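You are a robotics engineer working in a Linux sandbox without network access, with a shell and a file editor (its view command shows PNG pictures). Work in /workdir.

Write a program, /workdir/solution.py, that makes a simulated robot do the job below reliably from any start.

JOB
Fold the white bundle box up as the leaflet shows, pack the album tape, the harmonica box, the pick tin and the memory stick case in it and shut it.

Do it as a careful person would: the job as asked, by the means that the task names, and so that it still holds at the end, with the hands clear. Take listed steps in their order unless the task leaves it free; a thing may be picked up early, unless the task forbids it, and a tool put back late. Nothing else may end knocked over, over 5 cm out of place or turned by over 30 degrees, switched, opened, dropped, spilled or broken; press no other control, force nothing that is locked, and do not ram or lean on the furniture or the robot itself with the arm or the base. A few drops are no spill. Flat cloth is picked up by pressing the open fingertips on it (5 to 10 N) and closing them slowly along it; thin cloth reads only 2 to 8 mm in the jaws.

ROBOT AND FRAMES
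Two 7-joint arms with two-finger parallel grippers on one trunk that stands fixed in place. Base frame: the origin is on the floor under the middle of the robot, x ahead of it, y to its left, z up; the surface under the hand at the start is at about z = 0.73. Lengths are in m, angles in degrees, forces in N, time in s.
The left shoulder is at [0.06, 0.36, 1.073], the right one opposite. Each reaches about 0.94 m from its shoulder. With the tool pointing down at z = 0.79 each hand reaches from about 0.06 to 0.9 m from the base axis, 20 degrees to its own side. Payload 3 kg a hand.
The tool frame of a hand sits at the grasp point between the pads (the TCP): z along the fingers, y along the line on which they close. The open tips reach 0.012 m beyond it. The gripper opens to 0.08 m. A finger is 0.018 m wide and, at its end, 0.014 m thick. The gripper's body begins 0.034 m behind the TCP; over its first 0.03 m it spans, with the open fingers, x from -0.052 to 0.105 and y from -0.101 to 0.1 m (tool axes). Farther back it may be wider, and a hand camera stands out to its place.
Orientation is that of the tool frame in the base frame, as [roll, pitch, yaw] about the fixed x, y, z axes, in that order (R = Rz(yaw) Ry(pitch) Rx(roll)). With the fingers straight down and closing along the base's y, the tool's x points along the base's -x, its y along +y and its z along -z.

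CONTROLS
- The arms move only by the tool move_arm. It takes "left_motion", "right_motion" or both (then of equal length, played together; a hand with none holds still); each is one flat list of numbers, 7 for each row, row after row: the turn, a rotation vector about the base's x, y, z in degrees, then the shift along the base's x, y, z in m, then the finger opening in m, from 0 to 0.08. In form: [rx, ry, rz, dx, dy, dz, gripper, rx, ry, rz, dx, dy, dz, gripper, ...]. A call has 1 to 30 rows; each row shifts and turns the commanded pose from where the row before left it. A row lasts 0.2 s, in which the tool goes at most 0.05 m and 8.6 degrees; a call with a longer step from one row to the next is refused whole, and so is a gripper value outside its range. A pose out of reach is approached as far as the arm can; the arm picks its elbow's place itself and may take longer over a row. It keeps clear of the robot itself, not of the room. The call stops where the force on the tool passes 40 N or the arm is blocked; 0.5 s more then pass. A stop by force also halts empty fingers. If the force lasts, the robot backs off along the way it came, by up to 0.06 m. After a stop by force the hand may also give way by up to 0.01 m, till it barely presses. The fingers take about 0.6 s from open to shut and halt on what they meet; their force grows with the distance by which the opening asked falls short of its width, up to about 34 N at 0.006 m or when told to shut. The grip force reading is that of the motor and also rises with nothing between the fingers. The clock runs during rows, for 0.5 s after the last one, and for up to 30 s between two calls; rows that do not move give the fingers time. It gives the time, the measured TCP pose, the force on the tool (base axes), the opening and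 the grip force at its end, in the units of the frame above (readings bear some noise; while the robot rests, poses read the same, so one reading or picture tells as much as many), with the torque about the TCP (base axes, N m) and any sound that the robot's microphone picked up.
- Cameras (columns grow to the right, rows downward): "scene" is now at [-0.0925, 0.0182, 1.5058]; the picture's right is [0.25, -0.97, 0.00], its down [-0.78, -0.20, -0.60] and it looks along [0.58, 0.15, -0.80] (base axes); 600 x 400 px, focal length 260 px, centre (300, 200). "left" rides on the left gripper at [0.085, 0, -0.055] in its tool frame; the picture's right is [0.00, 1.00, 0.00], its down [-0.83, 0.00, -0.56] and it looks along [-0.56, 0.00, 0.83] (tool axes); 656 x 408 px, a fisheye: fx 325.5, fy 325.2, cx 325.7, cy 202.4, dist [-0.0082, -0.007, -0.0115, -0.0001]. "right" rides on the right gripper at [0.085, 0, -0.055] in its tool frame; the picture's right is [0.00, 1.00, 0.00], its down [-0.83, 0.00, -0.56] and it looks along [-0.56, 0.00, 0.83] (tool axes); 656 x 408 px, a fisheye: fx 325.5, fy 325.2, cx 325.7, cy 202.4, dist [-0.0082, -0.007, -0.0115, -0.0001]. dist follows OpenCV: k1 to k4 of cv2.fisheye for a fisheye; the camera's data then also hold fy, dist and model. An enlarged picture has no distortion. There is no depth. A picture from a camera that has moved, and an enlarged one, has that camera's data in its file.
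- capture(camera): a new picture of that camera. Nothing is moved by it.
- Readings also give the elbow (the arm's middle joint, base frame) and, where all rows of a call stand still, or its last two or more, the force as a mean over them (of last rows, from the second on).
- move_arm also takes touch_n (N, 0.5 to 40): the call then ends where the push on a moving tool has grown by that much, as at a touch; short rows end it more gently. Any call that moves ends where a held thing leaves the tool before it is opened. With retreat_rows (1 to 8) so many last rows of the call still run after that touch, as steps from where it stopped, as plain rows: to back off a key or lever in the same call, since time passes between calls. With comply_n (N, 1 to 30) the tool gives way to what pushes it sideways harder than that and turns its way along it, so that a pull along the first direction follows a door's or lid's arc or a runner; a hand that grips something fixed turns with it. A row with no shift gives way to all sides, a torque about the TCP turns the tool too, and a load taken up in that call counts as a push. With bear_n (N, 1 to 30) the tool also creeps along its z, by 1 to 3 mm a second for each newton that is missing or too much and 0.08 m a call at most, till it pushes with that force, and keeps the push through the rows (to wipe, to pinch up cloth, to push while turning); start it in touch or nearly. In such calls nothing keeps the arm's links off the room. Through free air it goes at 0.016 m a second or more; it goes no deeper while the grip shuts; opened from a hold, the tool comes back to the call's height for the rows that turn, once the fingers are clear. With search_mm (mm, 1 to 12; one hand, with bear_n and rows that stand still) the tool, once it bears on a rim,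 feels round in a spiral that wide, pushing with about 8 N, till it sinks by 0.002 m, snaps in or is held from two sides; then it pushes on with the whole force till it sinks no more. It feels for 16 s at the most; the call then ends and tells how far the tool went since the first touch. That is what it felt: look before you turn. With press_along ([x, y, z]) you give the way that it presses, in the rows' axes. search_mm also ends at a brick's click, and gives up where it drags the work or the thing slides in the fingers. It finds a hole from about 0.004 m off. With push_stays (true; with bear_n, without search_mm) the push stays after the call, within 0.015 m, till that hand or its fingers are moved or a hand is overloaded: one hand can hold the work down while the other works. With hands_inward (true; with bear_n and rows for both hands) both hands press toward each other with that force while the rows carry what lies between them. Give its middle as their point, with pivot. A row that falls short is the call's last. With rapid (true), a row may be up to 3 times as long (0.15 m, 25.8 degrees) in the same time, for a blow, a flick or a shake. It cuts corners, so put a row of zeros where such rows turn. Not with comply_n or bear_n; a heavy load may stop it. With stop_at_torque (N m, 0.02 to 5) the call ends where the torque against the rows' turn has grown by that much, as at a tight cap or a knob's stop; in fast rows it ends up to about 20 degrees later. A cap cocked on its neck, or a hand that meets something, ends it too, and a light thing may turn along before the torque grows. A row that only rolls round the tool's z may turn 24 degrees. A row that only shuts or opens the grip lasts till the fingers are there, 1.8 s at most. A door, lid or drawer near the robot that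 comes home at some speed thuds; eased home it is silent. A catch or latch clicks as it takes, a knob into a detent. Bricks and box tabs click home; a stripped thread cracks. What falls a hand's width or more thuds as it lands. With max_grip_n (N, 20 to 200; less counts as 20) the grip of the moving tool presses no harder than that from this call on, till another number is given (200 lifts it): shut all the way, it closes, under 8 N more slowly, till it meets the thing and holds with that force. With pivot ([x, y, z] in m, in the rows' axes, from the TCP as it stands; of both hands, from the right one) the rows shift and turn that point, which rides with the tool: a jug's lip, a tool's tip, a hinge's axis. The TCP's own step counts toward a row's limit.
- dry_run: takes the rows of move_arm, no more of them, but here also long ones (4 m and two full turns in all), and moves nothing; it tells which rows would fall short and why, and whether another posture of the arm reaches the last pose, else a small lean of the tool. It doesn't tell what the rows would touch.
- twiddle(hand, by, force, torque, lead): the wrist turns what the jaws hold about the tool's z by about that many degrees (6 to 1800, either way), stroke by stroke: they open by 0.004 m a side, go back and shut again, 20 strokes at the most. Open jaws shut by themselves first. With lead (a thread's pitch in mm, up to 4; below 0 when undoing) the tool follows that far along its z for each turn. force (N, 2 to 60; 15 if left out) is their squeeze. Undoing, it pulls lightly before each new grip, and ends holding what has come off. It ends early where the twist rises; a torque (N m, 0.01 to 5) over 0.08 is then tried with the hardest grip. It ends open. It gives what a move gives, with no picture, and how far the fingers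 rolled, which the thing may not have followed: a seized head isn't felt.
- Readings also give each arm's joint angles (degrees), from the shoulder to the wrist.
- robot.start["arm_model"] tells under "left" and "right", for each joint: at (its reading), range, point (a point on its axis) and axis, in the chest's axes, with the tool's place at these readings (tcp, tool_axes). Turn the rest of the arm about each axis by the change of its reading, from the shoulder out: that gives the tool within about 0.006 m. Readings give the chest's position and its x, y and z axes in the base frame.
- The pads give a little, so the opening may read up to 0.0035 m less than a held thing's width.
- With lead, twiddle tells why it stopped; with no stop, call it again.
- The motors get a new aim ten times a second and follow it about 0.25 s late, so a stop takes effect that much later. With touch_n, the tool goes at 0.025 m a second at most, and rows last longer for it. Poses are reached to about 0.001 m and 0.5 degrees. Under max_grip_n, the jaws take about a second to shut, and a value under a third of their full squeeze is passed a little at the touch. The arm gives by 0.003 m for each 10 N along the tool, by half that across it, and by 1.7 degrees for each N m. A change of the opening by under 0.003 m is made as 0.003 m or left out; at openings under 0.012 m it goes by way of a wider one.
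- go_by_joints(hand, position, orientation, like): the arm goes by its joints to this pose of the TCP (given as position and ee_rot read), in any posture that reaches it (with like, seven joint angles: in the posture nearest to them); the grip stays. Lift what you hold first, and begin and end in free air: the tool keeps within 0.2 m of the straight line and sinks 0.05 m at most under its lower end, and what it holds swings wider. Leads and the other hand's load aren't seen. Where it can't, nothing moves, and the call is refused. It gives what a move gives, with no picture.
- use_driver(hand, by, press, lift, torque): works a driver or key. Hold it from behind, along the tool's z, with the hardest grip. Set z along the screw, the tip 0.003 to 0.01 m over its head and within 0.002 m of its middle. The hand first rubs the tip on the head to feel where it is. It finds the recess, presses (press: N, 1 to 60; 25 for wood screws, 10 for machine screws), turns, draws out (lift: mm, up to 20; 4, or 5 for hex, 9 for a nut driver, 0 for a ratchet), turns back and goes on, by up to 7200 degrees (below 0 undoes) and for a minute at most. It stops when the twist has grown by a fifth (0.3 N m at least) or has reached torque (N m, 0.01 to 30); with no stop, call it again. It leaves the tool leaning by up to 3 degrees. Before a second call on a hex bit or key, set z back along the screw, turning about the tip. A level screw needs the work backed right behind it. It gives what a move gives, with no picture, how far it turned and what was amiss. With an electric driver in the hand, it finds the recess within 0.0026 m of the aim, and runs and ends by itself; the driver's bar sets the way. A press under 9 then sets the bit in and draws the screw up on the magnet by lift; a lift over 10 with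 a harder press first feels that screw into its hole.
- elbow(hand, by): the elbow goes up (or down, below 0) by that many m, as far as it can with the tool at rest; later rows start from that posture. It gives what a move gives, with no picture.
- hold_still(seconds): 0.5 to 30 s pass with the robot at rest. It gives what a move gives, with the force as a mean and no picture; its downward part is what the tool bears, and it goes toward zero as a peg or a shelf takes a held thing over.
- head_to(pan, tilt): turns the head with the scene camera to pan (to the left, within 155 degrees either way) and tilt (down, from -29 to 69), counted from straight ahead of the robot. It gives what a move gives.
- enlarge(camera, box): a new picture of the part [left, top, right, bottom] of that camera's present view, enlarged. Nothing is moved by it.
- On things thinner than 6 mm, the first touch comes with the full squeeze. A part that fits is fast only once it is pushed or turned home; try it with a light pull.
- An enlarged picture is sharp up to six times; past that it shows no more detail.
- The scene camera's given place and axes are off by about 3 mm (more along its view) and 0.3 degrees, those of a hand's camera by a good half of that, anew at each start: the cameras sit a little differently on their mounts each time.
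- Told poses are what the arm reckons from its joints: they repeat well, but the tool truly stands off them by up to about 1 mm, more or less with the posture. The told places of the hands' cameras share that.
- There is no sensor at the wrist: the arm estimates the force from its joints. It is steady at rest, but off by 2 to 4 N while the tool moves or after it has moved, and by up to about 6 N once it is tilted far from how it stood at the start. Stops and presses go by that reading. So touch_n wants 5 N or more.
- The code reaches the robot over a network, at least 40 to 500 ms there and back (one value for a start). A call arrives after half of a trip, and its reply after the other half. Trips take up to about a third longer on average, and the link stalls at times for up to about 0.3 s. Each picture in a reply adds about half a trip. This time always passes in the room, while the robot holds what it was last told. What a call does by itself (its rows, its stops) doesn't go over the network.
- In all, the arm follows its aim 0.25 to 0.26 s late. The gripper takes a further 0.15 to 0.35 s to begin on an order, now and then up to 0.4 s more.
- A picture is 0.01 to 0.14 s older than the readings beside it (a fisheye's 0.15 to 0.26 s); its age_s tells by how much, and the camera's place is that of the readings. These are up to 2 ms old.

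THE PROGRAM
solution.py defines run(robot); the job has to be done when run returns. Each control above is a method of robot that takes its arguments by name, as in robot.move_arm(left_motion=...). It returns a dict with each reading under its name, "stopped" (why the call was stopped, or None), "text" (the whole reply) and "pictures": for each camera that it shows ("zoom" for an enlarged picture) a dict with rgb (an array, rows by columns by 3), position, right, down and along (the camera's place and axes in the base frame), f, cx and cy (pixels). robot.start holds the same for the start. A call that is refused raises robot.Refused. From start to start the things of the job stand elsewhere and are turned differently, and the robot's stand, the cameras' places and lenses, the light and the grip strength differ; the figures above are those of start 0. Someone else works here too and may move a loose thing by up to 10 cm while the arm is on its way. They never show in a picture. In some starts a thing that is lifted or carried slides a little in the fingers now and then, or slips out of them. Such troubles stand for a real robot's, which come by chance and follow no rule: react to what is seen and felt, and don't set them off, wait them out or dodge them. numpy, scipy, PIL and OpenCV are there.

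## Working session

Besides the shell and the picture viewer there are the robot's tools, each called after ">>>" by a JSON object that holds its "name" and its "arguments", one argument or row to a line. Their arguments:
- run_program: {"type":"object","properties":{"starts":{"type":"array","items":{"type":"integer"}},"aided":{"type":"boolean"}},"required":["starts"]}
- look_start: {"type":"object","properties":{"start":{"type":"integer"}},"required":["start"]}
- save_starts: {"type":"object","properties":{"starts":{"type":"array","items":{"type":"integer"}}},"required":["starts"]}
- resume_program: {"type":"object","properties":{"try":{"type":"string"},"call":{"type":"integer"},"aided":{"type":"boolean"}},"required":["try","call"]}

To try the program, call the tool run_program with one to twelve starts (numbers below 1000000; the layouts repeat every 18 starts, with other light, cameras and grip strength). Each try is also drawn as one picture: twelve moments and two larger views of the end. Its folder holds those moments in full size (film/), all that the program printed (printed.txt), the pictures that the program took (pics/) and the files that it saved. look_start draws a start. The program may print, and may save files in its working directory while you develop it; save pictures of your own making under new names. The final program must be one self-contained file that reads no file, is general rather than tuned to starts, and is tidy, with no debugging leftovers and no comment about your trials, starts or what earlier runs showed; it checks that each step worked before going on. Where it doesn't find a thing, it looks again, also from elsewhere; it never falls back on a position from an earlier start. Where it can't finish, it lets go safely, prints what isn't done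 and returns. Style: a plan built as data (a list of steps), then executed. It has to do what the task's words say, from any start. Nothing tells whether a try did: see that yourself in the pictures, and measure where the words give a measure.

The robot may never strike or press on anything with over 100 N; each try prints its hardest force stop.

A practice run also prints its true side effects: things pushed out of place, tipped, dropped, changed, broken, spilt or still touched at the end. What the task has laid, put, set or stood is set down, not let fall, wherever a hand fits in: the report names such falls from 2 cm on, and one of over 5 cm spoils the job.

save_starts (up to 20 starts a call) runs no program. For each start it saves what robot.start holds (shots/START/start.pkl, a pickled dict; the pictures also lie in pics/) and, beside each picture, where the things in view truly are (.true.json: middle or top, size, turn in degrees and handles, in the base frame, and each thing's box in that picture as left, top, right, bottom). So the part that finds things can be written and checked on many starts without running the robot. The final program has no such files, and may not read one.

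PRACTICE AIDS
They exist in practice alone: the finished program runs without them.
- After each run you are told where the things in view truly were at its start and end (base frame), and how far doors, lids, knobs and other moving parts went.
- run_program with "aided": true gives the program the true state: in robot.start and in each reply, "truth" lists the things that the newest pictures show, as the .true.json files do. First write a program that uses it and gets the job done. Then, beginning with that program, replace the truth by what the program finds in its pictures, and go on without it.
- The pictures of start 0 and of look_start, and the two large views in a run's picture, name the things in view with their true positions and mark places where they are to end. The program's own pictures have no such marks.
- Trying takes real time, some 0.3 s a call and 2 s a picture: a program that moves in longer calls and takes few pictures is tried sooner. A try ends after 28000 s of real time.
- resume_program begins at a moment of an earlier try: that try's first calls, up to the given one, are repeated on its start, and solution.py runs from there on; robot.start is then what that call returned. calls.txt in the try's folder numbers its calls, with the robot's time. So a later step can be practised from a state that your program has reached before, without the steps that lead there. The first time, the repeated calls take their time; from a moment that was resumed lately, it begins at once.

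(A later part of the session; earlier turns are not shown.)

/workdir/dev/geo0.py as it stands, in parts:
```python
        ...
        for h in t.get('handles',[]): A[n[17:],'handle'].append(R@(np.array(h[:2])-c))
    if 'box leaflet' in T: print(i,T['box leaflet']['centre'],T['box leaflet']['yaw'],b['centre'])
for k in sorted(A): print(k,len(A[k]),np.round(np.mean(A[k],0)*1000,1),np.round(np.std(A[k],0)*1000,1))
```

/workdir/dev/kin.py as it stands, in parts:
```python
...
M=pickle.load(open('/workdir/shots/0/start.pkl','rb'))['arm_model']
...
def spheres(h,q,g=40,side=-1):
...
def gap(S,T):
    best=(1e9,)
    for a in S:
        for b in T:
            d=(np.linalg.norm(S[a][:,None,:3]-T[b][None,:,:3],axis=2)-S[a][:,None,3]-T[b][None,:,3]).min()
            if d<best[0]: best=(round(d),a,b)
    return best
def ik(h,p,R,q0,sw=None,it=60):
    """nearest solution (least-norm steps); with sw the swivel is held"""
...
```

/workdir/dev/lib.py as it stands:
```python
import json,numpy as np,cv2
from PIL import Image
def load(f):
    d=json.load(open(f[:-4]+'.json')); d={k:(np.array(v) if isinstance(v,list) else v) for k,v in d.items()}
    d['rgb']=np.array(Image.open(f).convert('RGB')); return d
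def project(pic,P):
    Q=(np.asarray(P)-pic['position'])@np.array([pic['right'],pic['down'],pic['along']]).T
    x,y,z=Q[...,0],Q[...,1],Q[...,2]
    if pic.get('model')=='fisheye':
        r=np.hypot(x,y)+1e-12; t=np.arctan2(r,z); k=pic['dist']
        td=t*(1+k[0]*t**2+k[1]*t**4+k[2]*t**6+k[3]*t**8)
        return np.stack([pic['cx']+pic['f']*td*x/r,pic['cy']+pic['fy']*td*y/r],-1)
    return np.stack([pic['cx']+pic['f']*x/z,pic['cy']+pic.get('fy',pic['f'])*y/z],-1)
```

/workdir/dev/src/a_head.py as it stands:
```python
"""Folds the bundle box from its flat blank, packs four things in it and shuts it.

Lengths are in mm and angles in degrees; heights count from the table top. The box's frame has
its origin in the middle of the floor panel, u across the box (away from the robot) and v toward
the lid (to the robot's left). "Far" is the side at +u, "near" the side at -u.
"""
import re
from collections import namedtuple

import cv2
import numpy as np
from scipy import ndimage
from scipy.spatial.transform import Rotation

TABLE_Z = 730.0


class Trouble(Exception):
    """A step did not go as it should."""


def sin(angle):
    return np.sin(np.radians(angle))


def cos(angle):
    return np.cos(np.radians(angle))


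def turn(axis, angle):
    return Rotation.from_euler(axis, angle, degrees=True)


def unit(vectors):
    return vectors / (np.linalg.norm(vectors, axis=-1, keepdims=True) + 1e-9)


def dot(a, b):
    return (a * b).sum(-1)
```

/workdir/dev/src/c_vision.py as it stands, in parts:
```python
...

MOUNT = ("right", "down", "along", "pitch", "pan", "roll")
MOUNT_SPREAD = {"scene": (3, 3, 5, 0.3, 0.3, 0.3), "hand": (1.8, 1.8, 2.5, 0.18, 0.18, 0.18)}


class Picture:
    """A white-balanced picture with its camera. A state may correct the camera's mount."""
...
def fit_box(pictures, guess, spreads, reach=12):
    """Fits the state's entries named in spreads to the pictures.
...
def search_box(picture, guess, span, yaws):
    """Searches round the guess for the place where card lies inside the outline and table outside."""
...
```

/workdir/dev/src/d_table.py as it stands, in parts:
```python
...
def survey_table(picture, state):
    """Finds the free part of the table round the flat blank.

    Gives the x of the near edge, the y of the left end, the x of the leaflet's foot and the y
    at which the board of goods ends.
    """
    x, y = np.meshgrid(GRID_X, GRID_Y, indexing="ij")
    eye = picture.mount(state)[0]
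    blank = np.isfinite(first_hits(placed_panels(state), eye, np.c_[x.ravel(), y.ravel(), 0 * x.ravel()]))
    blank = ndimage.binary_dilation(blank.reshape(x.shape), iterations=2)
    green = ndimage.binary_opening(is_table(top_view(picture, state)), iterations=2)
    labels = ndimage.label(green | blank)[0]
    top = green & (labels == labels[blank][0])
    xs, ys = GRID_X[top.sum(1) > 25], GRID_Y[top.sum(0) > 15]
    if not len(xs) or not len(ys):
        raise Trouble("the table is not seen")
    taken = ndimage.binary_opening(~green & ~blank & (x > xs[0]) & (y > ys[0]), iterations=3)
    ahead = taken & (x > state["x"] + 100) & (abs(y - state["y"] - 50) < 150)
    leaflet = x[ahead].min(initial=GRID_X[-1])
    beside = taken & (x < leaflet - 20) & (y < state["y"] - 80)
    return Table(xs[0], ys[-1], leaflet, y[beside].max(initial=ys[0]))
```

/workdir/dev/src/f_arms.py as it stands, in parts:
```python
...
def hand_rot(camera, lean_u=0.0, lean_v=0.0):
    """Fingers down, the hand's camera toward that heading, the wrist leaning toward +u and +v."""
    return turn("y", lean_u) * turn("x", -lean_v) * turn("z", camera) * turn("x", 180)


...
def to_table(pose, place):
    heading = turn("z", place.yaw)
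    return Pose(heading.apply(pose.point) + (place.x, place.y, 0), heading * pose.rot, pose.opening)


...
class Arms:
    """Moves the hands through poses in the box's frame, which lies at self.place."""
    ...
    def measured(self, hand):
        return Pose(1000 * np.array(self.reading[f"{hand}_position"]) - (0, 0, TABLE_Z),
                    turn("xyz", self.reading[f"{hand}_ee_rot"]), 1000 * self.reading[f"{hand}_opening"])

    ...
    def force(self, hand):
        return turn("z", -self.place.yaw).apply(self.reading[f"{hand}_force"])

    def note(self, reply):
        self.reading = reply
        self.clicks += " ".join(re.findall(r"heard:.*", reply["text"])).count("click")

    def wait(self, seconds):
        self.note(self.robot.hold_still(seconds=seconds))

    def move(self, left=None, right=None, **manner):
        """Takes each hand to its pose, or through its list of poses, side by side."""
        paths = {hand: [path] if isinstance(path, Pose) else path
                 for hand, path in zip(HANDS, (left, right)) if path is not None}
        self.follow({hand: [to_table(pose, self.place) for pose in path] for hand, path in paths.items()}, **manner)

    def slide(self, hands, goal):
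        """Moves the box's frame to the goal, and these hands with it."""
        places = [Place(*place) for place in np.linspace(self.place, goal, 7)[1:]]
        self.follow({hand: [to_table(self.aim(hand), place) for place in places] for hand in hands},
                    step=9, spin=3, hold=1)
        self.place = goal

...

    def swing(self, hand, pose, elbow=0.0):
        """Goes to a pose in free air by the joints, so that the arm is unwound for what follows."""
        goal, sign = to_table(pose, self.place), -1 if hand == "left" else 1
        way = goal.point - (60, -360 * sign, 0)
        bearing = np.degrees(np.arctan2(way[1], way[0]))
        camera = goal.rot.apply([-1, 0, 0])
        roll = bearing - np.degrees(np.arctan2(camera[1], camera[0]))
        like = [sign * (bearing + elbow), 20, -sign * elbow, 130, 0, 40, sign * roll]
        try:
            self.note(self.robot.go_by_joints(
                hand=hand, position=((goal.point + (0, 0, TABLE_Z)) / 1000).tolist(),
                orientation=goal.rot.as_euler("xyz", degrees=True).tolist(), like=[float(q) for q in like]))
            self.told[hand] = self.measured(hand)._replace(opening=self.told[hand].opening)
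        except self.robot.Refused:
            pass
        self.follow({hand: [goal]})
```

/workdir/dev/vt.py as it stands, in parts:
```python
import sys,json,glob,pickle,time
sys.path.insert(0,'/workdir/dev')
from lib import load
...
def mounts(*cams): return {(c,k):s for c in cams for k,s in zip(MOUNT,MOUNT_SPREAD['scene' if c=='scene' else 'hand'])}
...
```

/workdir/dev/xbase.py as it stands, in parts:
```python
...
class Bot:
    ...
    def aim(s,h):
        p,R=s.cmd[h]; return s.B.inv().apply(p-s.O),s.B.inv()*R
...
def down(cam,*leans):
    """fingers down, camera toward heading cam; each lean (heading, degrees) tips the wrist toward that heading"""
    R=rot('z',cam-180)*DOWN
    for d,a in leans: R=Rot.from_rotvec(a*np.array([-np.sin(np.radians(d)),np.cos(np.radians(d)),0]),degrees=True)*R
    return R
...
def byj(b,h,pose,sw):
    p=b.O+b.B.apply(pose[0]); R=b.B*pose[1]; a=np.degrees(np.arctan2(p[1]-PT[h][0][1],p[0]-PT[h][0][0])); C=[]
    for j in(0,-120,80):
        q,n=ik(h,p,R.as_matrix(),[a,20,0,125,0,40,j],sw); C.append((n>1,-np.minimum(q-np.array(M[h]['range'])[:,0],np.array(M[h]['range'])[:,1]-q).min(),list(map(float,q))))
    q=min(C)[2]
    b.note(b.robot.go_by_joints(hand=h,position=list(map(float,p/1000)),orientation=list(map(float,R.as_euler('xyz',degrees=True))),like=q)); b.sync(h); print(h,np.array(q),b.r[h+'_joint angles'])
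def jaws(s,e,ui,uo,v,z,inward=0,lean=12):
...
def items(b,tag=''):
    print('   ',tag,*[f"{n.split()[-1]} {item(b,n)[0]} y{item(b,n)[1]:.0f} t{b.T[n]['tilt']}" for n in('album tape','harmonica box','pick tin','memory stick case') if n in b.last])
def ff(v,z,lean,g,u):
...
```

```bash
cd /workdir; cat > dev/src/g_job.py <<'E'


# ---------------------------------------------------------------- the job

HAND_AT = {FAR: "left", NEAR: "right"}
BACK, FRONT = 1, -1
OVER_BACK, OVER_FRONT = hand_rot(90, 0, 12), hand_rot(270, 0, -12)

Pair = namedtuple("Pair", "name hinge width bite_v squeeze twist sweep_v sweep_opening")
SIDES = Pair("side", 106.5, 51.0, 50, 20, -20, 15, 60)
WINGS = Pair("wing", 102.0, 42.5, 210, 18, -25, 235, 30)


def require(condition, complaint):
    if not condition:
        raise Trouble(complaint)


def stations(table):
    """Where the box is to lie for each part of the work."""
    fold_x = min(table.leaflet - 230, table.edge + 185)
    return {"fold": Place(fold_x, table.board + 240, 0),
            "wings": Place(min(table.leaflet - 160, table.edge + 245), table.board + 165, 34),
            "pack": Place(table.edge + 195, table.board + 135, 5)}


def pad(side, u, v, z, lean, opening, twist=0):
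    """The pad of the outer finger, facing the box's middle from that side."""
    rot = hand_rot(180 - 90 * side + twist, side * lean)
    return low((side * u, v, z), rot, opening, RIM * np.sign(twist), opening / 2)


def flank(pair, side, u, z, lean=4):
    """Both fingers' narrow faces, facing the box's middle from that side."""
    return low((side * u, pair.sweep_v, z), hand_rot(180, side * lean), pair.sweep_opening, side * RIM)


def on_panel(pair, angle, push, lean=4):
    """Where a flank has to aim to bear on a rising panel with that push (N)."""
    if angle <= 95:
        return (pair.hinge + pair.width * cos(angle) + 1.5 * sin(angle) - push / 2.1,
                max(1, pair.width * sin(angle) - 1.5 * cos(angle) - 7.5), lean)
    radius = pair.width - 8.5
    return (pair.hinge + radius * cos(angle) + (1.5 - push / 2.3) * sin(angle),
            1.5 + radius * sin(angle) - (1.5 - push / 2.8) * cos(angle), lean)


def at_ear(side, end, angle, z=19, gap=0):
    """The outer finger behind an ear that is turned in by that angle."""
    outward, opening, past = (np.interp(angle, *ends) for ends in (
        ((60, 120), (5, -5)), ((60, 120), (36, 14)), ((70, 110), (0, FINGER))))
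    u = 108 - 44 * sin(angle) + (1.5 + gap) * cos(angle) - past
    v = 83.3 + 44 * cos(angle) + (1.5 + gap) * sin(angle)
    rot = hand_rot(180 - 90 * end, side * outward, end * 12)
    return at((side * u, end * v, z), rot, opening, -RIM, side * end * opening / 2)


def palm(u, z, roll, opening=10):
    """The underside of the left gripper's body, laid across the box's back end."""
    return at((u, 89, z), hand_rot(90, roll, 12), opening, depth=46.5)


def trailing(v, z, opening, lean, u=0):
    """The pad of the right hand's finger that faces the lid."""
    return at((u, v, z), hand_rot(180, 0, -lean), opening, y=-opening / 2)


def leading(v, z, opening, lean, thickness=0.0):
    """The pad (or, with its thickness, the back) of the right hand's finger nearest to the lid."""
    return at((0, v, z), hand_rot(180, 0, -lean), opening, y=opening / 2 + thickness)


def side_grip(z, opening, tilt=0, v=-25, lean=12):
    """The right hand's fingers on both faces of the near side, tilting the box about its front edge."""
    front, raised = np.array([0, -88, 0]), turn("x", tilt)
    return Pose(front + raised.apply((-106.5, v, z) - front), raised * hand_rot(270, 0, -lean), opening)


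def flap_pad(v, z, lean, opening, depth=16, u=-30):
    """The pad of the left hand's finger that is farthest from the front wall."""
    return at((u, v, z), hand_rot(180, 0, lean), opening, y=opening / 2, depth=depth)


def lifter(v, z, lean=33, opening=0, depth=22, u=-30):
    """The back of the left hand's finger that is nearest to the front wall."""
    return at((u, v, z), hand_rot(180, 0, lean), opening, y=-opening / 2 - FINGER - 0.17 * depth, depth=depth)


def lid_end(angle, radius=215):
    """The lid's end, when it swings with the back wall about the floor's edge."""
    return 86.5 + radius * cos(angle), 1.5 + radius * sin(angle)


class Job:
    def __init__(self, robot):
        self.robot, self.arms = robot, Arms(robot)
        self.box, self.stations = {}, {}

    # -------- looking

    def picture(self, camera):
        return Picture(camera, self.robot.capture(camera=camera)["pictures"][camera])

    def adopt(self, state):
        self.box = state
        self.arms.place = Place(state["x"], state["y"], state["yaw"])

    def look(self, cameras, creases=()):
        """Measures the box's place and these creases, starting from the angles given for them."""
        time.sleep(0.3)
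        guess = {**self.box, **self.arms.place._asdict(), **dict(creases)}
        spreads = {"x": 10, "y": 10, "yaw": 3, **{name: 15 for name in dict(creases)}}
        state, doubt = fit_box([self.picture(camera) for camera in cameras], guess, spreads)
        self.adopt(state)
        return doubt

    def find_blank(self):
        pictures = [Picture(camera, data) for camera, data in self.robot.start["pictures"].items()]
        scene = next(picture for picture in pictures if picture.camera == "scene")
        score, guess = search_box(scene, {"x": 520, "y": 150, "yaw": 0}, 200, np.arange(-60, 61, 4))
        require(score > 0.3, "the blank is not seen")
        self.adopt(fit_box(pictures, guess, {"x": 10, "y": 10, "yaw": 4, **mount_spreads(CAMERAS)}, 20)[0])
        self.stations = stations(survey_table(scene, self.box))

    def calibrate(self):
        """Finds how the cameras sit on their mounts, from two views of the blank with each hand."""
        pictures = [self.picture(camera) for camera in CAMERAS]
        self.arms.move(low((60, 190, 150), hand_rot(180), 60), low((40, -110, 150), hand_rot(180), 60), hold=1)
        pictures += [self.picture(camera) for camera in CAMERAS]
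        self.adopt(fit_box(pictures, self.box, {"x": 10, "y": 10, "yaw": 3, **mount_spreads(CAMERAS)})[0])

    # -------- moving the box

    def lies_at(self, station):
        miss = np.subtract(self.arms.place, self.stations[station])
        return np.hypot(miss[0], miss[1]) < 7 and abs(miss[2]) < 2.5

    def drag_blank(self):
        def fingers(z):
            return low((0, 70, z), OVER_BACK, 0), low((0, -165, z), OVER_FRONT, 0)

        for _ in range(5):
            self.arms.move(*fingers(130))
            self.look(CAMERAS)
            if self.lies_at("fold"):
                return
            self.arms.move(*fingers(12))
            self.arms.move(*fingers(-1.5), step=4)
            self.arms.slide(HANDS, self.stations["fold"])
        raise Trouble("the blank does not follow the fingers")

    def take_near_side(self, v=-25, lean=12):
        self.arms.move(right=[side_grip(z, 30, 0, v, lean) for z in (130, 40)])
        self.arms.move(right=side_grip(40, 0, 0, v, lean), hold=3)
        require(self.arms.pose("right").opening < 8, "the near side is not between the fingers")

    def release_near_side(self):
        pose = self.arms.aim("right")._replace(opening=30)
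        self.arms.move(right=[pose, pose, pose._replace(point=pose.point + (0, 0, 90))])

    def slide_box(self, station):
        self.take_near_side()
        self.arms.slide(["right"], self.stations[station])

    # -------- sides and wings

    def start_crease(self, pair, side):
        """Clamps the blank between two pads, one of which lifts its edge till the crease takes a set."""
        arms, edge = self.arms, pair.hinge + pair.width
        opening = 76 if (pair, side) == (SIDES, FAR) else 46
        biter, holder = HAND_AT[side], HAND_AT[-side]

        def pads(u, z, other_u, other_z):
            return {biter: pad(side, u, pair.bite_v, z, 3.5, opening),
                    holder: pad(-side, other_u, pair.bite_v, other_z, 1.5, 80, pair.twist)}

        arms.move(**pads(edge + 13, 30, edge + 13, 30))
        arms.move(**pads(edge + 13, 4, edge + 13, 4), step=10)
        arms.move(**pads(edge + 11, -2, edge + 11, -1), step=3)
        arms.move(**pads(edge - 4, -2, edge - 4, -1), step=3, hold=1)
        u, other_u = (abs(arms.pose(hand).point[0] - pads(0, 0, 0, 0)[hand].point[0]) for hand in (biter, holder))
        u, shortening = u - 7, 0
        arms.move(**pads(u, -2, other_u - 5, -8), step=2, hold=1)
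        for z in pair.width * np.array([0.18, 0.3, 0.41, 0.51]):
            u += shortening - np.clip((pair.squeeze - side * arms.force(biter)[0]) / 1.8, -3, 3)
            shortening = pair.width - np.sqrt(pair.width ** 2 - (z + 1) ** 2)
            u -= shortening
            arms.move(**pads(u, z, other_u - 5, -8), step=2, hold=1)
        arms.move(**pads(edge - 2.5, pair.width / 3, other_u - 5, -8), step=4)
        arms.move(**pads(edge + 13, 12, edge + 13, 8), step=4)
        arms.move(**pads(edge + 13, 40, edge + 13, 40))
        name = f"{SIDE_NAME[side]} {pair.name}"
        self.look(CAMERAS, {name: 9})

    def reach_edges(self, pair):
        edge = pair.hinge + pair.width
        self.arms.swing("left", pad(FAR, edge + 13, pair.bite_v, 120, 3.5, 60))
        self.arms.swing("right", pad(NEAR, edge + 13, pair.bite_v, 120, 1.5, 60, pair.twist))
        self.look(CAMERAS)

    def flanks(self, pair, path, **manner):
        self.arms.move([flank(pair, FAR, *spot) for spot in path],
                       [flank(pair, NEAR, *spot) for spot in path], **manner)

    def raise_sides(self):
        self.arms.move(pad(FAR, 170, 50, 100, 3.5, 76), pad(NEAR, 170, 50, 100, 3.5, 60))
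        self.flanks(SIDES, [(172, 100), (170, 15)])
        self.flanks(SIDES, [(165, 3), (152, 3)], step=4)
        self.flanks(SIDES, [on_panel(SIDES, *bend) for bend in (
            (28, 15), (40, 12), (55, 9), (70, 7), (90, 6), (110, 6), (125, 6), (133, 6))], step=4)
        self.arms.wait(6)
        self.flanks(SIDES, [on_panel(SIDES, 110, 0), (125, 42), (135, 42)], step=8)
        self.flanks(SIDES, [(135, 110)])
        self.look(CAMERAS, {"far side": 77, "near side": 77})

    def raise_wings(self):
        self.arms.move(pad(FAR, 165, 210, 70, 3.5, 46), pad(NEAR, 165, 210, 70, 3.5, 46))
        self.flanks(WINGS, [(165, 70), (165, 20)])
        self.flanks(WINGS, [(155, 2), (141, 2)], step=6)
        self.flanks(WINGS, [on_panel(WINGS, *bend) for bend in (
            (25, 12), (40, 9), (55, 7), (70, 6), (90, 5), (105, 5, 7), (120, 5, 10))]
            + [(81, 22, 13), (81, 12, 13), (81, 4, 13)], step=4, hold=15)
        self.flanks(WINGS, [(82, 20, 13), (90, 35, 13), (110, 45, 8), (130, 60, 4)], step=10)
        self.flanks(WINGS, [(135, 120)])
        self.look(CAMERAS, {"far wing": 89, "near wing": 89})

    # -------- ears and front wall

    def hold_floor(self):
        self.arms.move(low((60, 170, 140), hand_rot(180), 60), low((-60, -120, 140), hand_rot(180), 60))
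        self.arms.swing("left", low((0, 130, 120), OVER_BACK, 36), 15)
        self.arms.swing("right", low((0, -100, 120), OVER_FRONT, 80), -10)
        self.look(CAMERAS)
        self.arms.move(right=[low((0, -50, z), OVER_FRONT, 80) for z in (90, 10)])
        self.arms.move(right=low((0, -50, -5), OVER_FRONT, 80), step=4)

    def fold_ear(self, side, end):
        hand, top = ("left", 168) if end == BACK else ("right", 164)
        name = f"{SIDE_NAME[side]} {'back' if end == BACK else 'front'} ear"
        self.arms.move(**{hand: [at_ear(side, end, 0, z, 17) for z in (85, 19)]})
        self.arms.move(**{hand: [at_ear(side, end, angle) for angle in (*range(0, 141, 20), top)]}, step=9, hold=5)
        self.arms.move(**{hand: [*(at_ear(side, end, angle) for angle in (140, 115, 90)),
                                 at_ear(side, end, 80, 32, 6), at_ear(side, end, 80, 87, 12)]}, step=25)
        self.look([hand, "scene"], {name: 87, f"{SIDE_NAME[side]} side": 66 if end == BACK else 90})

    def hold_sides(self):
        """Lays the left gripper's body on the back ears, which holds both sides upright and the box down."""
        def prop(u, z):
            return low((u, -45, z), OVER_FRONT, 0, y=-FINGER)

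        arms = self.arms
        arms.move([palm(20, 110, 5), palm(20, 72, 5)])
        arms.move([palm(20, 67, 5), palm(10, 62, 5), palm(0, 56, 5), palm(-1, 52, 5)], step=4)
        arms.move(right=[low((0, -50, 8), OVER_FRONT, 80), low((0, -45, 85), OVER_FRONT, 60),
                         prop(-138, 85), prop(-138, 38)])
        arms.move(right=prop(-108, 42), step=7)
        arms.move([palm(-1, 50, 2.5), palm(-1, 43, 0, 30)], [prop(-108, 42), prop(-120, 42)], step=3, spin=1.5)
        arms.move(right=[prop(-125, 90), low((0, -130, 110), OVER_FRONT, 36)])
        self.look(["right", "scene"], {"far side": 90, "near side": 90})

    def raise_front(self):
        arms = self.arms
        arms.move(right=[trailing(-205, 90, 80, 3), trailing(-203, 8, 80, 3)])
        arms.move(right=[trailing(v, z, 80, 3) for v, z in (
            (-200, -0.5), (-188, -0.5), (-186, 12), (-179.5, 24), (-170, 33))], step=3, hold=1)
        arms.move(right=[trailing(-186, 24, 80, 3), trailing(-200, 10, 80, 8), trailing(-200, 2.5, 80, 10)], step=6)
        arms.move(right=[trailing(*spot) for spot in (
            (-190, 3, 80, 12), (-186, 8, 80, 20), (-181, 18, 80, 25), (-172, 32, 80, 28), (-155, 48, 80, 28),
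            (-130, 62, 70, 20), (-108, 68, 45, 10))], step=4, spin=4, hold=2)
        arms.move(right=[trailing(-150, 75, 45, 10), trailing(-170, 100, 30, 10), leading(-180, 100, 0, 10, FINGER)])
        self.look(["right", "scene"], {"front": 31, "top": 3, "inner": 14})

    def lock_front(self):
        arms = self.arms
        arms.move(right=leading(-180, 55, 0, 15, FINGER))
        arms.move(right=[leading(*spot, FINGER) for spot in (
            (-150, 60, 0, 18), (-122, 68, 0, 20), (-95, 75, 20, 20))], step=8)
        arms.move(right=[leading(*spot, FINGER) for spot in ((-78, 76, 30, 20), (-66, 73, 30, 20), (-55.5, 66, 30, 20))]
                  + [leading(*spot) for spot in (
                      (-56, 55, 38, 15), (-46, 49, 46, 10), (-36, 42, 56, 5), (-39.7, 26.7, 52, 0), (-47.8, 17, 44, -2),
                      (-58, 10.5, 33, -3), (-66, 10, 24, -3), (-72, 10, 16, -1))], step=4, spin=5, hold=1)
        before = arms.clicks
        for v, z in ((-76, 5), (-80, 5), (-74, 3), (-78, 2), (-73, 1)):
            arms.move(right=leading(v, z, 2 * (v + 83) + 2, 0), step=1.5, hold=2)
            if arms.clicks >= before + 2:
                break
        arms.move(right=[leading(-76, 12, 14, 0), leading(-68, 12, 30, 0), leading(-68, 90, 30, 0)], step=15)
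        arms.move([palm(-1, 58, 0, 30), palm(0, 170, 0, 30)], side_grip(130, 30))
        self.look(CAMERAS, {"front": 90, "top": 85, "inner": 95})

    def go_to_wings(self):
        self.arms.move(low((60, 250, 200), OVER_BACK, 30))
        self.slide_box("wings")
        self.release_near_side()

    # -------- flap and back wall

    def go_to_packing(self):
        self.arms.move(low((130, 260, 160), hand_rot(180), 30), [side_grip(130, 30)])
        self.look(CAMERAS)
        self.slide_box("pack")

    def fold_flap(self):
        def pinch(swing, bend=113, opening=0, back=0):
            v, z = lid_end(swing, 214 - 3 * min(1, swing / 50))
            return flap_pad(v + (43 + back) * cos(bend), z + (43 + back) * sin(bend), 90 - bend, opening)

        arms = self.arms
        arms.swing("left", flap_pad(330, 150, 0, 80))
        self.look(CAMERAS)
        arms.move([flap_pad(373, 130, 35, 80), flap_pad(373, 22, 35, 80)])
        arms.move(right=side_grip(40, 0, 6), spin=1.5, hold=1)
        arms.move(flap_pad(343, 22, 35, 80), step=10)
        arms.move(right=[side_grip(40, 0), side_grip(36, 0)], step=2, spin=1.5)
        arms.move([flap_pad(300 + 43 * cos(bend), z + 43 * sin(bend), lean, opening) for bend, z, lean, opening in (
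            (0, 22, 35, 30), (20, 16, 32, 16), (45, 8, 26, 8), (70, 1, 20, 0), (90, 1, 0, 0), (113, 1, -23, 0))],
            step=5, spin=4, hold=2)
        arms.move([pinch(swing) for swing in (10, 25, 40, 52)], step=14, hold=10)
        arms.move([pinch(35), pinch(24, 100), pinch(24, 100, 20), pinch(24, 95, 40, 35), lifter(350, 150, 20)], step=18)
        self.look(["left", "scene"], {"back": 6, "lid": 9, "flap": 58})

    def raise_back(self):
        arms = self.arms
        arms.move([lifter(335, 46), lifter(298, 46)])
        arms.move([lifter(*lid_end(swing)) for swing in (20, 35, 50, 65, 80, 92, 102)], step=16, hold=1)
        arms.move([*(lifter(*lid_end(swing)) for swing in (80, 60, 45)), lifter(300, 160), lifter(300, 260, 0)], step=25)
        self.release_near_side()
        self.look(CAMERAS, {"back": 35, "lid": 8})
E
cat > dev/src/h_plan.py <<'E'


# ---------------------------------------------------------------- the plan

Step = namedtuple("Step", "what action arguments", defaults=[()])

PLAN = [
    Step("find the blank", Job.find_blank),
    Step("lay the blank square", Job.drag_blank),
    Step("calibrate the cameras", Job.calibrate),
    Step("reach the sides", Job.reach_edges, (SIDES,)),
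    Step("start the far side's crease", Job.start_crease, (SIDES, FAR)),
    Step("start the near side's crease", Job.start_crease, (SIDES, NEAR)),
    Step("raise the sides", Job.raise_sides),
    Step("hold the floor down", Job.hold_floor),
    Step("fold the near back ear", Job.fold_ear, (NEAR, BACK)),
    Step("fold the far back ear", Job.fold_ear, (FAR, BACK)),
    Step("hold the sides upright", Job.hold_sides),
    Step("fold the near front ear", Job.fold_ear, (NEAR, FRONT)),
    Step("fold the far front ear", Job.fold_ear, (FAR, FRONT)),
    Step("raise the front wall", Job.raise_front),
    Step("fold the front wall over and lock its tabs", Job.lock_front),
    Step("bring the lid within reach", Job.go_to_wings),
    Step("reach the wings", Job.reach_edges, (WINGS,)),
    Step("start the far wing's crease", Job.start_crease, (WINGS, FAR)),
    Step("start the near wing's crease", Job.start_crease, (WINGS, NEAR)),
    Step("raise the wings", Job.raise_wings),
    Step("bring the box to the goods", Job.go_to_packing),
    Step("fold the lid's flap", Job.fold_flap),
    Step("raise the back wall", Job.raise_back),
]


def run(robot):
    job = Job(robot)
    for step in PLAN:
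        step.action(job, *step.arguments)
E
python3 - <<'E'
p='/workdir/dev/src/c_vision.py'; s=open(p).read()
s=s.replace('''MOUNT = ("right", "down", "along", "pitch", "pan", "roll")
MOUNT_SPREAD = {"scene": (3, 3, 5, 0.3, 0.3, 0.3), "hand": (1.8, 1.8, 2.5, 0.18, 0.18, 0.18)}
''','''CAMERAS = ("scene", "left", "right")
MOUNT = ("right", "down", "along", "pitch", "pan", "roll")


def mount_spreads(cameras):
    """How far each camera may sit off its told place, in shift and turn."""
    return {(camera, key): spread * (1 if camera == "scene" else 0.6)
            for camera in cameras for key, spread in zip(MOUNT, (3, 3, 5, 0.3, 0.3, 0.3))}
''')
open(p,'w').write(s)
p='/workdir/dev/src/a_head.py'; s=open(p).read(); s=s.replace("import re\n","import re\nimport time\n"); open(p,'w').write(s)
p='/workdir/dev/vt.py'; s=open(p).read()
import re
s=re.sub(r"def mounts.*\n","def mounts(*cams): return mount_spreads(cams)\n",s); open(p,'w').write(s)
E
cat > dev/sim.py <<'E'
# offline kinematic check of the plan:  sim.py [layouts] [first step] [last step]
import sys,glob,pickle
sys.path.insert(0,'/workdir/dev')
import kin as K
for f in sorted(glob.glob('/workdir/dev/src/*.py')): exec(compile(open(f).read(),f,'exec'))
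np.set_printoptions(precision=0,suppress=True,linewidth=200)
LAY=pickle.load(open('/workdir/dev/layouts.pkl','rb'))
class Refused(Exception): pass
class Fake:
    Refused=Refused
    def __init__(s,i):
        s.start=pickle.load(open(f'/workdir/shots/{i}/start.pkl','rb')); s.t=0; s.i=i
        s.q={h:np.array(s.start[h+'_joint angles']) for h in HANDS}; s.g={h:80. for h in HANDS}
        s.cmd={h:(1000*np.array(s.start[h+'_position']),turn('xyz',s.start[h+'_ee_rot'])) for h in HANDS}
        s.table,_,T=LAY[i]; s.T=T; lf=T.get('box leaflet')
        s.leaf=(np.array(lf['centre'][:2])*1000,lf['yaw']+90) if lf else (np.array([s.table[2]+108,LAY[i][1][1]+50]),0)
        s.wall=s.table[1] if i!=8 else 770; s.reset(); s.goods=[n for n in('album tape','harmonica box','pick tin','memory stick case')]
    def reset(s): s.w={}
    def rec(s,k,v,info=''):
        if k not in s.w or v<s.w[k][0]: s.w[k]=(v,info)
    def check(s):
        S={h:K.spheres(h,s.q[h],s.g[h]) for h in HANDS}
        A={h:np.vstack([v for k,v in S[h].items() if k not in('base','sh','upper')]) for h in HANDS}
        d=np.linalg.norm(A['left'][:,None,:3]-A['right'][None,:,:3],axis=2)-A['left'][:,None,3]-A['right'][None,:,3]
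        if d.min()<s.w.get('gap',(1e9,))[0]: s.rec('gap',d.min(),'/'.join(K.gap(S['left'],S['right'])[1:]) if d.min()<30 else '')
        for h in HANDS:
            a=A[h]; l=turn('z',-s.leaf[1]).apply(a[:,:3]-(*s.leaf[0],730))
            z=np.clip(l[:,2],0,265); front=-96.5+z*96.5/265*1.0
            dx=np.maximum(front-l[:,0],0)*cos(20); dy=np.maximum(abs(l[:,1])-210,0); dz=np.maximum(l[:,2]-265,0)
            s.rec('leaf',(np.sqrt(dx**2+dy**2+dz**2)-a[:,3]).min(),h[0])
            s.rec('wall',(s.wall-a[:,1]-a[:,3]).min(),h[0])
            lo,hi=np.array(K.M[h]['range']).T; m=np.minimum(s.q[h]-lo,hi-s.q[h]); s.rec('lim',m.min(),f'{h[0]}{m.argmin()+1}')
            own=K.gap({k:S[h][k] for k in('body','cam','l7','grip','l6','wrist')},{k:S[h][k] for k in('base','sh','upper')}); s.rec('own',own[0],h[0]+own[1]+'/'+own[2])
            for n in s.goods:
                t=s.T[n]; l=abs(turn('z',-t['yaw']).apply(a[:,:3]-1000*np.array(t['centre'])))-500*np.array(t['size'])
                s.rec('goods',(np.linalg.norm(np.maximum(l,0),axis=1)-a[:,3]).min(),n[:5])
    def reply(s):
        r={'stopped':None,'text':'heard: click, click','t':s.t}
        for h in HANDS: r.update({h+'_position':s.cmd[h][0]/1000,h+'_ee_rot':s.cmd[h][1].as_euler('xyz',degrees=True),h+'_opening':s.g[h]/1000,h+'_force':np.array([19.*(1 if h=='left' else -1),0,20]),h+'_joint angles':s.q[h]})
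        return r
    def hold_still(s,seconds): s.t+=seconds; return s.reply()
    def move_arm(s,left_motion=None,right_motion=None,**k):
        R={h:np.reshape(m,(-1,7)) for h,m in zip(HANDS,(left_motion,right_motion)) if m is not None}; n=len(next(iter(R.values()))); assert n<=30; acc=0
        for i in range(n):
            for h in R:
                r=R[h][i]; assert np.linalg.norm(r[:3])<=8.6 and np.linalg.norm(r[3:6])<=.05
                s.cmd[h]=(s.cmd[h][0]+r[3:6]*1000,Rotation.from_rotvec(r[:3],degrees=True)*s.cmd[h][1]); s.g[h]=r[6]*1000
                acc+=np.linalg.norm(r[3:6])*1000+3*np.linalg.norm(r[:3])
            if acc>20 or i==n-1:
                acc=0
                for h in R:
                    s.q[h],e=K.ik(h,s.cmd[h][0],s.cmd[h][1].as_matrix(),s.q[h],it=12); s.rec('reach',-e,h[0])
                s.check()
        s.t+=.2*n+.9; return s.reply()
    def go_by_joints(s,hand,position,orientation,like):
        p,R=1000*np.array(position),turn('xyz',orientation); q,e=K.ik(hand,p,R.as_matrix(),like)
        if e>1: s.rec('refused',-e,hand[0]); raise Refused()
        q0=s.q[hand]; n=int(abs(q-q0).max()/10)+1
        for k in range(n): s.q[hand]=q0+(q-q0)*(k+1)/n; s.check()
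        s.cmd[hand]=(p,R); s.t+=1+n*.25; return s.reply()
class Dry(Job):
    def picture(s,c): pass
    def look(s,cameras,creases=()):
        s.robot.t+=1+.3*len(cameras); s.box.update(dict(creases)); return {k:0 for k in dict(creases)}
    def find_blank(s):
        t,b,_=LAY[s.robot.i]; s.adopt(dict(zip(('x','y','yaw'),b))); s.stations=stations(Table(*t))
    def calibrate(s): s.arms.move(low((60, 190, 150), hand_rot(180), 60), low((40, -110, 150), hand_rot(180), 60), hold=1)
LIM={'gap':22,'leaf':8,'wall':15,'lim':5,'own':10,'goods':8,'reach':-1,'refused':0}
def sim(i,verbose=False,last=99):
    r=Fake(i); j=Dry(r); out=[]
    for k,st in enumerate(PLAN[:last+1]):
        r.reset(); getattr(j,st.action.__name__)(*st.arguments)
        bad=' '.join(f'{n}={v:.0f}{info}' for n,(v,info) in r.w.items() if v<LIM[n])
        if verbose: print(k,st.what[:24].ljust(24),round(r.t),r.q['left'],r.q['right'],bad)
        elif bad: out.append(f'{k}:{bad}')
    return f'L{i} '+str(np.array(list(j.stations.values()))[:,:2].ravel())+' '+' | '.join(out)
if __name__=='__main__':
    ls=[int(x) for x in sys.argv[1].split(',')] if sys.argv[1]!='all' else range(18)
    if len(ls)==1: print(sim(ls[0],True))
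    else:
        from multiprocessing import Pool
        for l in Pool(2).imap(sim,ls): print(l)
E
export OMP_NUM_THREADS=1; time python3 dev/sim.py 13
```

```text
0 find the blank           0 [  8.   6.   6. 124.  -1.  50.  14.] [  2. -13.   4. 134.   1.  59.   6.] 
1 lay the blank square     18 [  2.   3.  20. 151.  26.  24. -91.] [ 17.  11.  19. 141.  16.  22. -68.] goods=-1pick 
2 calibrate the cameras    21 [ -1.   4.   8. 144.  -1.  32.   7.] [ 42.  19.  -2. 122.   1.  39.  39.] 
3 reach the sides          31 [ 19.  23.   1. 119.   1.  41. -72.] [ 64.  21.  -1. 124.  -2.  34.  -5.] gap=-7fore/l7
4 start the far side's cre 55 [ 19.  32.   1. 119.   2.  32. -72.] [ 63.  32.  -1. 122.  -2.  25.  -6.] 
5 start the near side's cr 79 [ 14.  32.   4. 122.  -3.  28. -90.] [ 63.  33.   1. 120.  -9.  26. -18.] 
6 raise the sides          105 [ 37.  28. -15. 115.  13.  43.  14.] [ 78.  21. -15. 128.   3.  30.  61.] gap=2fore/l7
7 hold the floor down      123 [  -9.    2.   24.  154.   28.   24. -100.] [ 33.  40.  12. 122.   6.  11. -54.] 
8 fold the near back ear   134 [ -42.   40.   69.  137.  124.  -32. -201.] [ 33.  40.  12. 122.   6.  11. -54.] reach=-4l gap=19wrist/l7 lim=0l6
9 fold the far back ear    146 [ -38.   58.   67.  110.  127.  -33. -209.] [ 33.  40.  12. 122.   6.  11. -54.] reach=-238l leaf=-16l wall=14l lim=0l6
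10 hold the sides upright   162 [ -20.   50.   48.  121.  124.  -28. -205.] [ 22.  17.  17. 137.  13.  20. -63.] reach=-86l lim=0l6
11 fold the near front ear  174 [ -20.   50.   48.  121.  124.  -28. -205.] [ 27.  18.  18. 142.  10.  11. -57.] lim=4l7
12 fold the far front ear   186 [ -20.   50.   48.  121.  124.  -28. -205.] [ 21.  27.  16. 125.   9.  23. -63.] lim=4l7
13 raise the front wall     210 [ -20.   50.   48.  121.  124.  -28. -205.] [ 30.  14.   5. 142.  22.  19.  15.] gap=17wrist/body lim=4l7
14 fold the front wall over 234 [ -36.   44.   68.  122.  135.  -33. -209.] [ 41.  17.  15. 136.   9.  18. -43.] reach=-51l gap=-2l6/body lim=0l6
15 bring the lid within rea 247 [ -67.   85.  110.   94.  125.  -33. -209.] [  0.  18.  36. 136.   3.  29. -92.] reach=-399l wall=-127l lim=0l6
16 reach the wings          260 [  7.   9.   1. 142.   4.  32. -51.] [ 63.  18.  -0. 129.  -1.  31. -36.] wall=-99l lim=4l6
17 start the far wing's cre 283 [  7.  22.   2. 140.   5.  21. -53.] [ 62.  30.  -1. 126.  -1.  23. -37.] gap=13wrist/l7
18 start the near wing's cr 307 [  1.  20.   5. 145.  -2.  16. -73.] [ 61.  30.   3. 127.  -9.  21. -52.] gap=12wrist/l7
19 raise the wings          331 [ 24.   9. -18. 142.  10.  32.  31.] [ 84.  20. -16. 128.   7.  30.  29.] 
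20 bring the box to the goo 344 [ 24.  -2. -20. 150.  -1.  32.  39.] [ 41.  25.   8. 141.  44.   8. -90.] 
21 fold the lid's flap      376 [ 134.    3. -138.  157.   44.   33.  -38.] [ 40.  26.   8. 141.  44.   7. -90.] 
22 raise the back wall      392 [ 125.   41. -118.  153.   43.   59.  -22.] [ 49.  10.  -3. 146.  30.  19. -77.] 
L13 [462. 116. 532.  41. 499.  11.] 
real	0m4.207s
user	0m3.940s
sys	0m0.116s
```

```bash
cd /workdir; export OMP_NUM_THREADS=1; python3 - <<'E'
p='/workdir/dev/src/f_arms.py'; s=open(p).read()
a=s.index("    def swing("); b=s.index("        try:\n            self.note(self.robot.go_by_joints")
s=s[:a]+'''    def swing(self, hand, pose):
        """Goes to a pose in free air by the joints, so that the arm is unwound for what follows.

        The posture asked for has the elbow leaning to the same side as the wrist.
        """
        goal, sign = to_table(pose, self.place), -1 if hand == "left" else 1
        way = goal.point + goal.rot.apply([0, 0, -210]) - (60, -360 * sign, 0)
        bearing = np.degrees(np.arctan2(way[1], way[0]))
        axes = (turn("z", -bearing) * goal.rot).as_matrix()
        ahead, aside = (np.hypot(way[0], way[1]) - 380) / 10, np.degrees(np.arcsin(-axes[1, 2]))
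        twist, roll = np.degrees([np.arctan2(aside, max(ahead, 3)), np.arctan2(axes[1, 0], -axes[0, 0])])
        like = [sign * (bearing + twist), np.hypot(ahead, aside), -sign * twist, 155 - ahead, 0, 35, sign * roll]
'''+s[b:]
open(p,'w').write(s)
p='/workdir/dev/src/g_job.py'; s=open(p).read()
s=s.replace("OVER_BACK, 36), 15)","OVER_BACK, 36))").replace("OVER_FRONT, 80), -10)","OVER_FRONT, 80))")
open(p,'w').write(s)
E
python3 dev/sim.py 13 | cut -c1-170;  time python3 dev/sim.py all | cut -c1-600
```

```text
0 find the blank           0 [  8.   6.   6. 124.  -1.  50.  14.] [  2. -13.   4. 134.   1.  59.   6.] 
1 lay the blank square     18 [  2.   3.  20. 151.  26.  24. -91.] [ 17.  11.  19. 141.  16.  22. -68.] goods=-1pick 
2 calibrate the cameras    21 [ -1.   4.   8. 144.  -1.  32.   7.] [ 42.  19.  -2. 122.   1.  39.  39.] 
3 reach the sides          31 [ 16.  23.   3. 119.  -0.  41. -71.] [ 68.  21.  -4. 124.   0.  34.  -6.] gap=-5fore/l7
4 start the far side's cre 55 [ 17.  32.   3. 119.  -1.  32. -70.] [ 66.  32.  -4. 122.   1.  25.  -8.] 
5 start the near side's cr 79 [ 11.  32.   6. 122.  -6.  28. -89.] [ 66.  33.  -1. 120.  -6.  26. -20.] 
6 raise the sides          105 [ 35.  28. -12. 115.  11.  42.  15.] [ 82.  22. -18. 128.   6.  30.  60.] gap=-0fore/l7
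7 hold the floor down      122 [-68.  11.  79. 155.   3.  21. -83.] [ 24.  42.  19. 122. -14.  11. -39.] 
8 fold the near back ear   134 [ -36.    7.   56.  162.   30.   10. -100.] [ 24.  42.  19. 122. -14.  11. -39.] reach=-20l lim=0l4
9 fold the far back ear    146 [-27.  19.  38. 144.   2.  21. -82.] [ 24.  42.  19. 122. -14.  11. -39.] 
10 hold the sides upright   161 [-10.  31.  24. 148.  -7.   1. -72.] [  2.  20.  35. 137.  -5.  19. -51.] 
11 fold the near front ear  173 [-10.  31.  24. 148.  -7.   1. -72.] [  8.  21.  32. 142. -15.  11. -38.] 
12 fold the far front ear   185 [-10.  31.  24. 148.  -7.   1. -72.] [  2.  31.  33. 125. -14.  24. -47.] 
13 raise the front wall     210 [-10.  31.  24. 148.  -7.   1. -72.] [  8.  16.  25. 143.   6.  18.  26.] 
14 fold the front wall over 233 [-43.   7.  62. 152.  14.  21. -84.] [ 24.  19.  30. 136.  -7.  17. -32.] gap=10box/body
15 bring the lid within rea 247 [ -61.   -5.   57.  142.   23.   44. -111.] [-18.  24.  52. 135. -14.  30. -80.] 
16 reach the wings          257 [ -6.   9.  14. 142.   0.  31. -48.] [ 65.  18.  -3. 129.   0.  31. -37.] 
17 start the far wing's cre 281 [ -4.  23.  11. 140.  -5.  21. -45.] [ 64.  30.  -2. 126.   1.  23. -38.] gap=19wrist/l7
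18 start the near wing's cr 304 [-10.  21.  14. 145. -14.  17. -65.] [ 62.  30.   1. 127.  -7.  21. -54.] 
19 raise the wings          329 [  9.   9.  -4. 143.   6.  32.  34.] [ 86.  21. -18. 128.   8.  30.  28.] 
20 bring the box to the goo 341 [  9.  -2.  -5. 150.  -0.  32.  38.] [ 43.  25.   6. 141.  46.   9. -92.] 
21 fold the lid's flap      373 [ 134.    3. -138.  157.   44.   33.  -38.] [ 42.  26.   7. 141.  46.   8. -92.] 
22 raise the back wall      390 [ 125.   41. -118.  153.   43.   59.  -22.] [ 51.  10.  -5. 146.  31.  19. -78.] 
L13 [462. 116. 532.  41. 499.  11.] 
L0 [522. 256. 592. 181. 551. 151.] 1:goods=1album | 3:gap=-32fore/l7 | 6:gap=13wrist/wrist | 7:gap=21fore/l7 | 14:gap=-11wrist/body | 17:gap=13wrist/l7 | 18:gap=8wrist/l7
L1 [434. 200. 501. 125. 451.  95.] 1:goods=7harmo | 3:gap=-17fore/l7 | 6:gap=3wrist/wrist | 8:reach=-96l lim=0l4 | 14:gap=10box/body | 17:gap=13wrist/l7 | 18:gap=16wrist/l7
L2 [486.  84. 553.   9. 503. -21.] 3:gap=-4wrist/l7 | 5:gap=19fore/l7 | 6:gap=-8fore/l7 | 8:lim=4l4 | 14:gap=10box/body | 17:gap=21wrist/l7 | 22:wall=-20l
L3 [450. 176. 520. 101. 499.  71.] 1:goods=6pick  | 3:gap=-15fore/l7 | 6:gap=7wrist/wrist | 8:reach=-63l lim=0l4 | 14:gap=10box/body | 17:gap=14wrist/l7 | 18:gap=16wrist/l7
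L4 [402. 280. 472. 205. 451. 175.] 1:goods=-25album | 3:gap=-23fore/l7 | 4:gap=20wrist/wrist | 6:gap=-6wrist/wrist | 8:reach=-93l lim=0l4 | 14:gap=6wrist/body | 17:gap=12wrist/l7 | 18:gap=9wrist/l7 | 21:wall=1l | 22:wall=2l
L5 [470. 116. 540.  41. 499.  11.] 1:goods=2memor | 3:gap=-6fore/l7 | 6:gap=-0fore/l7 | 8:reach=-5l lim=0l4 | 14:gap=10box/body | 17:gap=18wrist/l7 | 22:wall=-27l
L6 [482. 196. 549. 121. 499.  91.] 1:goods=-4album | 3:gap=-20fore/l7 | 6:gap=11wrist/wrist | 8:lim=0l4 | 14:gap=-6wrist/body | 17:gap=12wrist/l7 | 18:gap=11wrist/l7
L7 [410. 252. 480. 177. 451. 147.] 3:gap=-23fore/l7 | 6:gap=-4wrist/wrist | 8:reach=-101l lim=0l4 | 14:gap=8wrist/body | 17:gap=12wrist/l7 | 18:gap=11wrist/l7
L8 [518. 304. 588. 229. 555. 199.] 1:goods=1memor | 3:gap=-37fore/l7 | 6:gap=10wrist/wrist | 7:gap=20fore/l7 | 14:gap=-12wrist/body | 17:gap=16wrist/l7 | 18:gap=11fore/l7
L9 [514. 248. 584. 173. 551. 143.] 1:goods=7harmo | 3:gap=-30fore/l7 | 6:gap=12wrist/wrist | 14:gap=-14wrist/body | 17:gap=12wrist/l7 | 18:gap=8wrist/l7
L10 [550. 248. 620. 173. 599. 143.] 1:goods=-25album | 3:gap=-34fore/l7 | 5:gap=19fore/l7 | 6:gap=17fore/wrist | 7:gap=16fore/l7 | 14:gap=-9wrist/body | 17:gap=12wrist/l7 | 18:gap=8wrist/l7
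L11 [522. 160. 592.  85. 551.  55.] 3:gap=-17fore/l7 | 5:gap=16fore/l7 | 6:gap=5fore/l7 | 14:gap=-1wrist/body | 17:gap=13wrist/l7 | 18:gap=12wrist/l7
L12 [526. 256. 596. 181. 599. 151.] 1:goods=4pick  | 3:gap=-30fore/l7 | 6:gap=14wrist/wrist | 7:gap=20fore/l7 | 14:gap=-10wrist/body | 17:gap=13wrist/l7 | 18:gap=8wrist/l7
L13 [462. 116. 532.  41. 499.  11.] 1:goods=-1pick  | 3:gap=-5fore/l7 | 6:gap=-0fore/l7 | 8:reach=-20l lim=0l4 | 14:gap=10box/body | 17:gap=19wrist/l7
L14 [498. 140. 568.  65. 547.  35.] 1:goods=3pick  | 3:gap=-12fore/l7 | 5:gap=20fore/l7 | 6:gap=3fore/l7 | 8:lim=4l4 | 14:gap=1wrist/body | 17:gap=14wrist/l7 | 18:gap=16wrist/l7
L15 [462. 264. 532. 189. 499. 159.] 1:goods=-1pick  | 3:gap=-27fore/l7 | 6:gap=4wrist/wrist | 8:reach=-15l lim=0l4 | 14:gap=-6wrist/body | 17:gap=13wrist/l7 | 18:gap=8wrist/l7
L16 [482. 148. 549.  73. 499.  43.] 1:goods=1pick  | 3:gap=-12fore/l7 | 6:gap=5fore/l7 | 8:lim=1l4 | 14:gap=3wrist/body | 17:gap=14wrist/l7 | 18:gap=16wrist/l7 | 22:wall=9l
L17 [538. 220. 608. 145. 599. 115.] 1:goods=-10album | 3:gap=-28fore/l7 | 5:gap=19fore/l7 | 6:gap=17wrist/wrist | 7:gap=21fore/l7 | 14:gap=-6wrist/body | 17:gap=12wrist/l7 | 18:gap=9wrist/l7
real	0m31.328s
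user	0m59.432s
sys	0m0.124s
```

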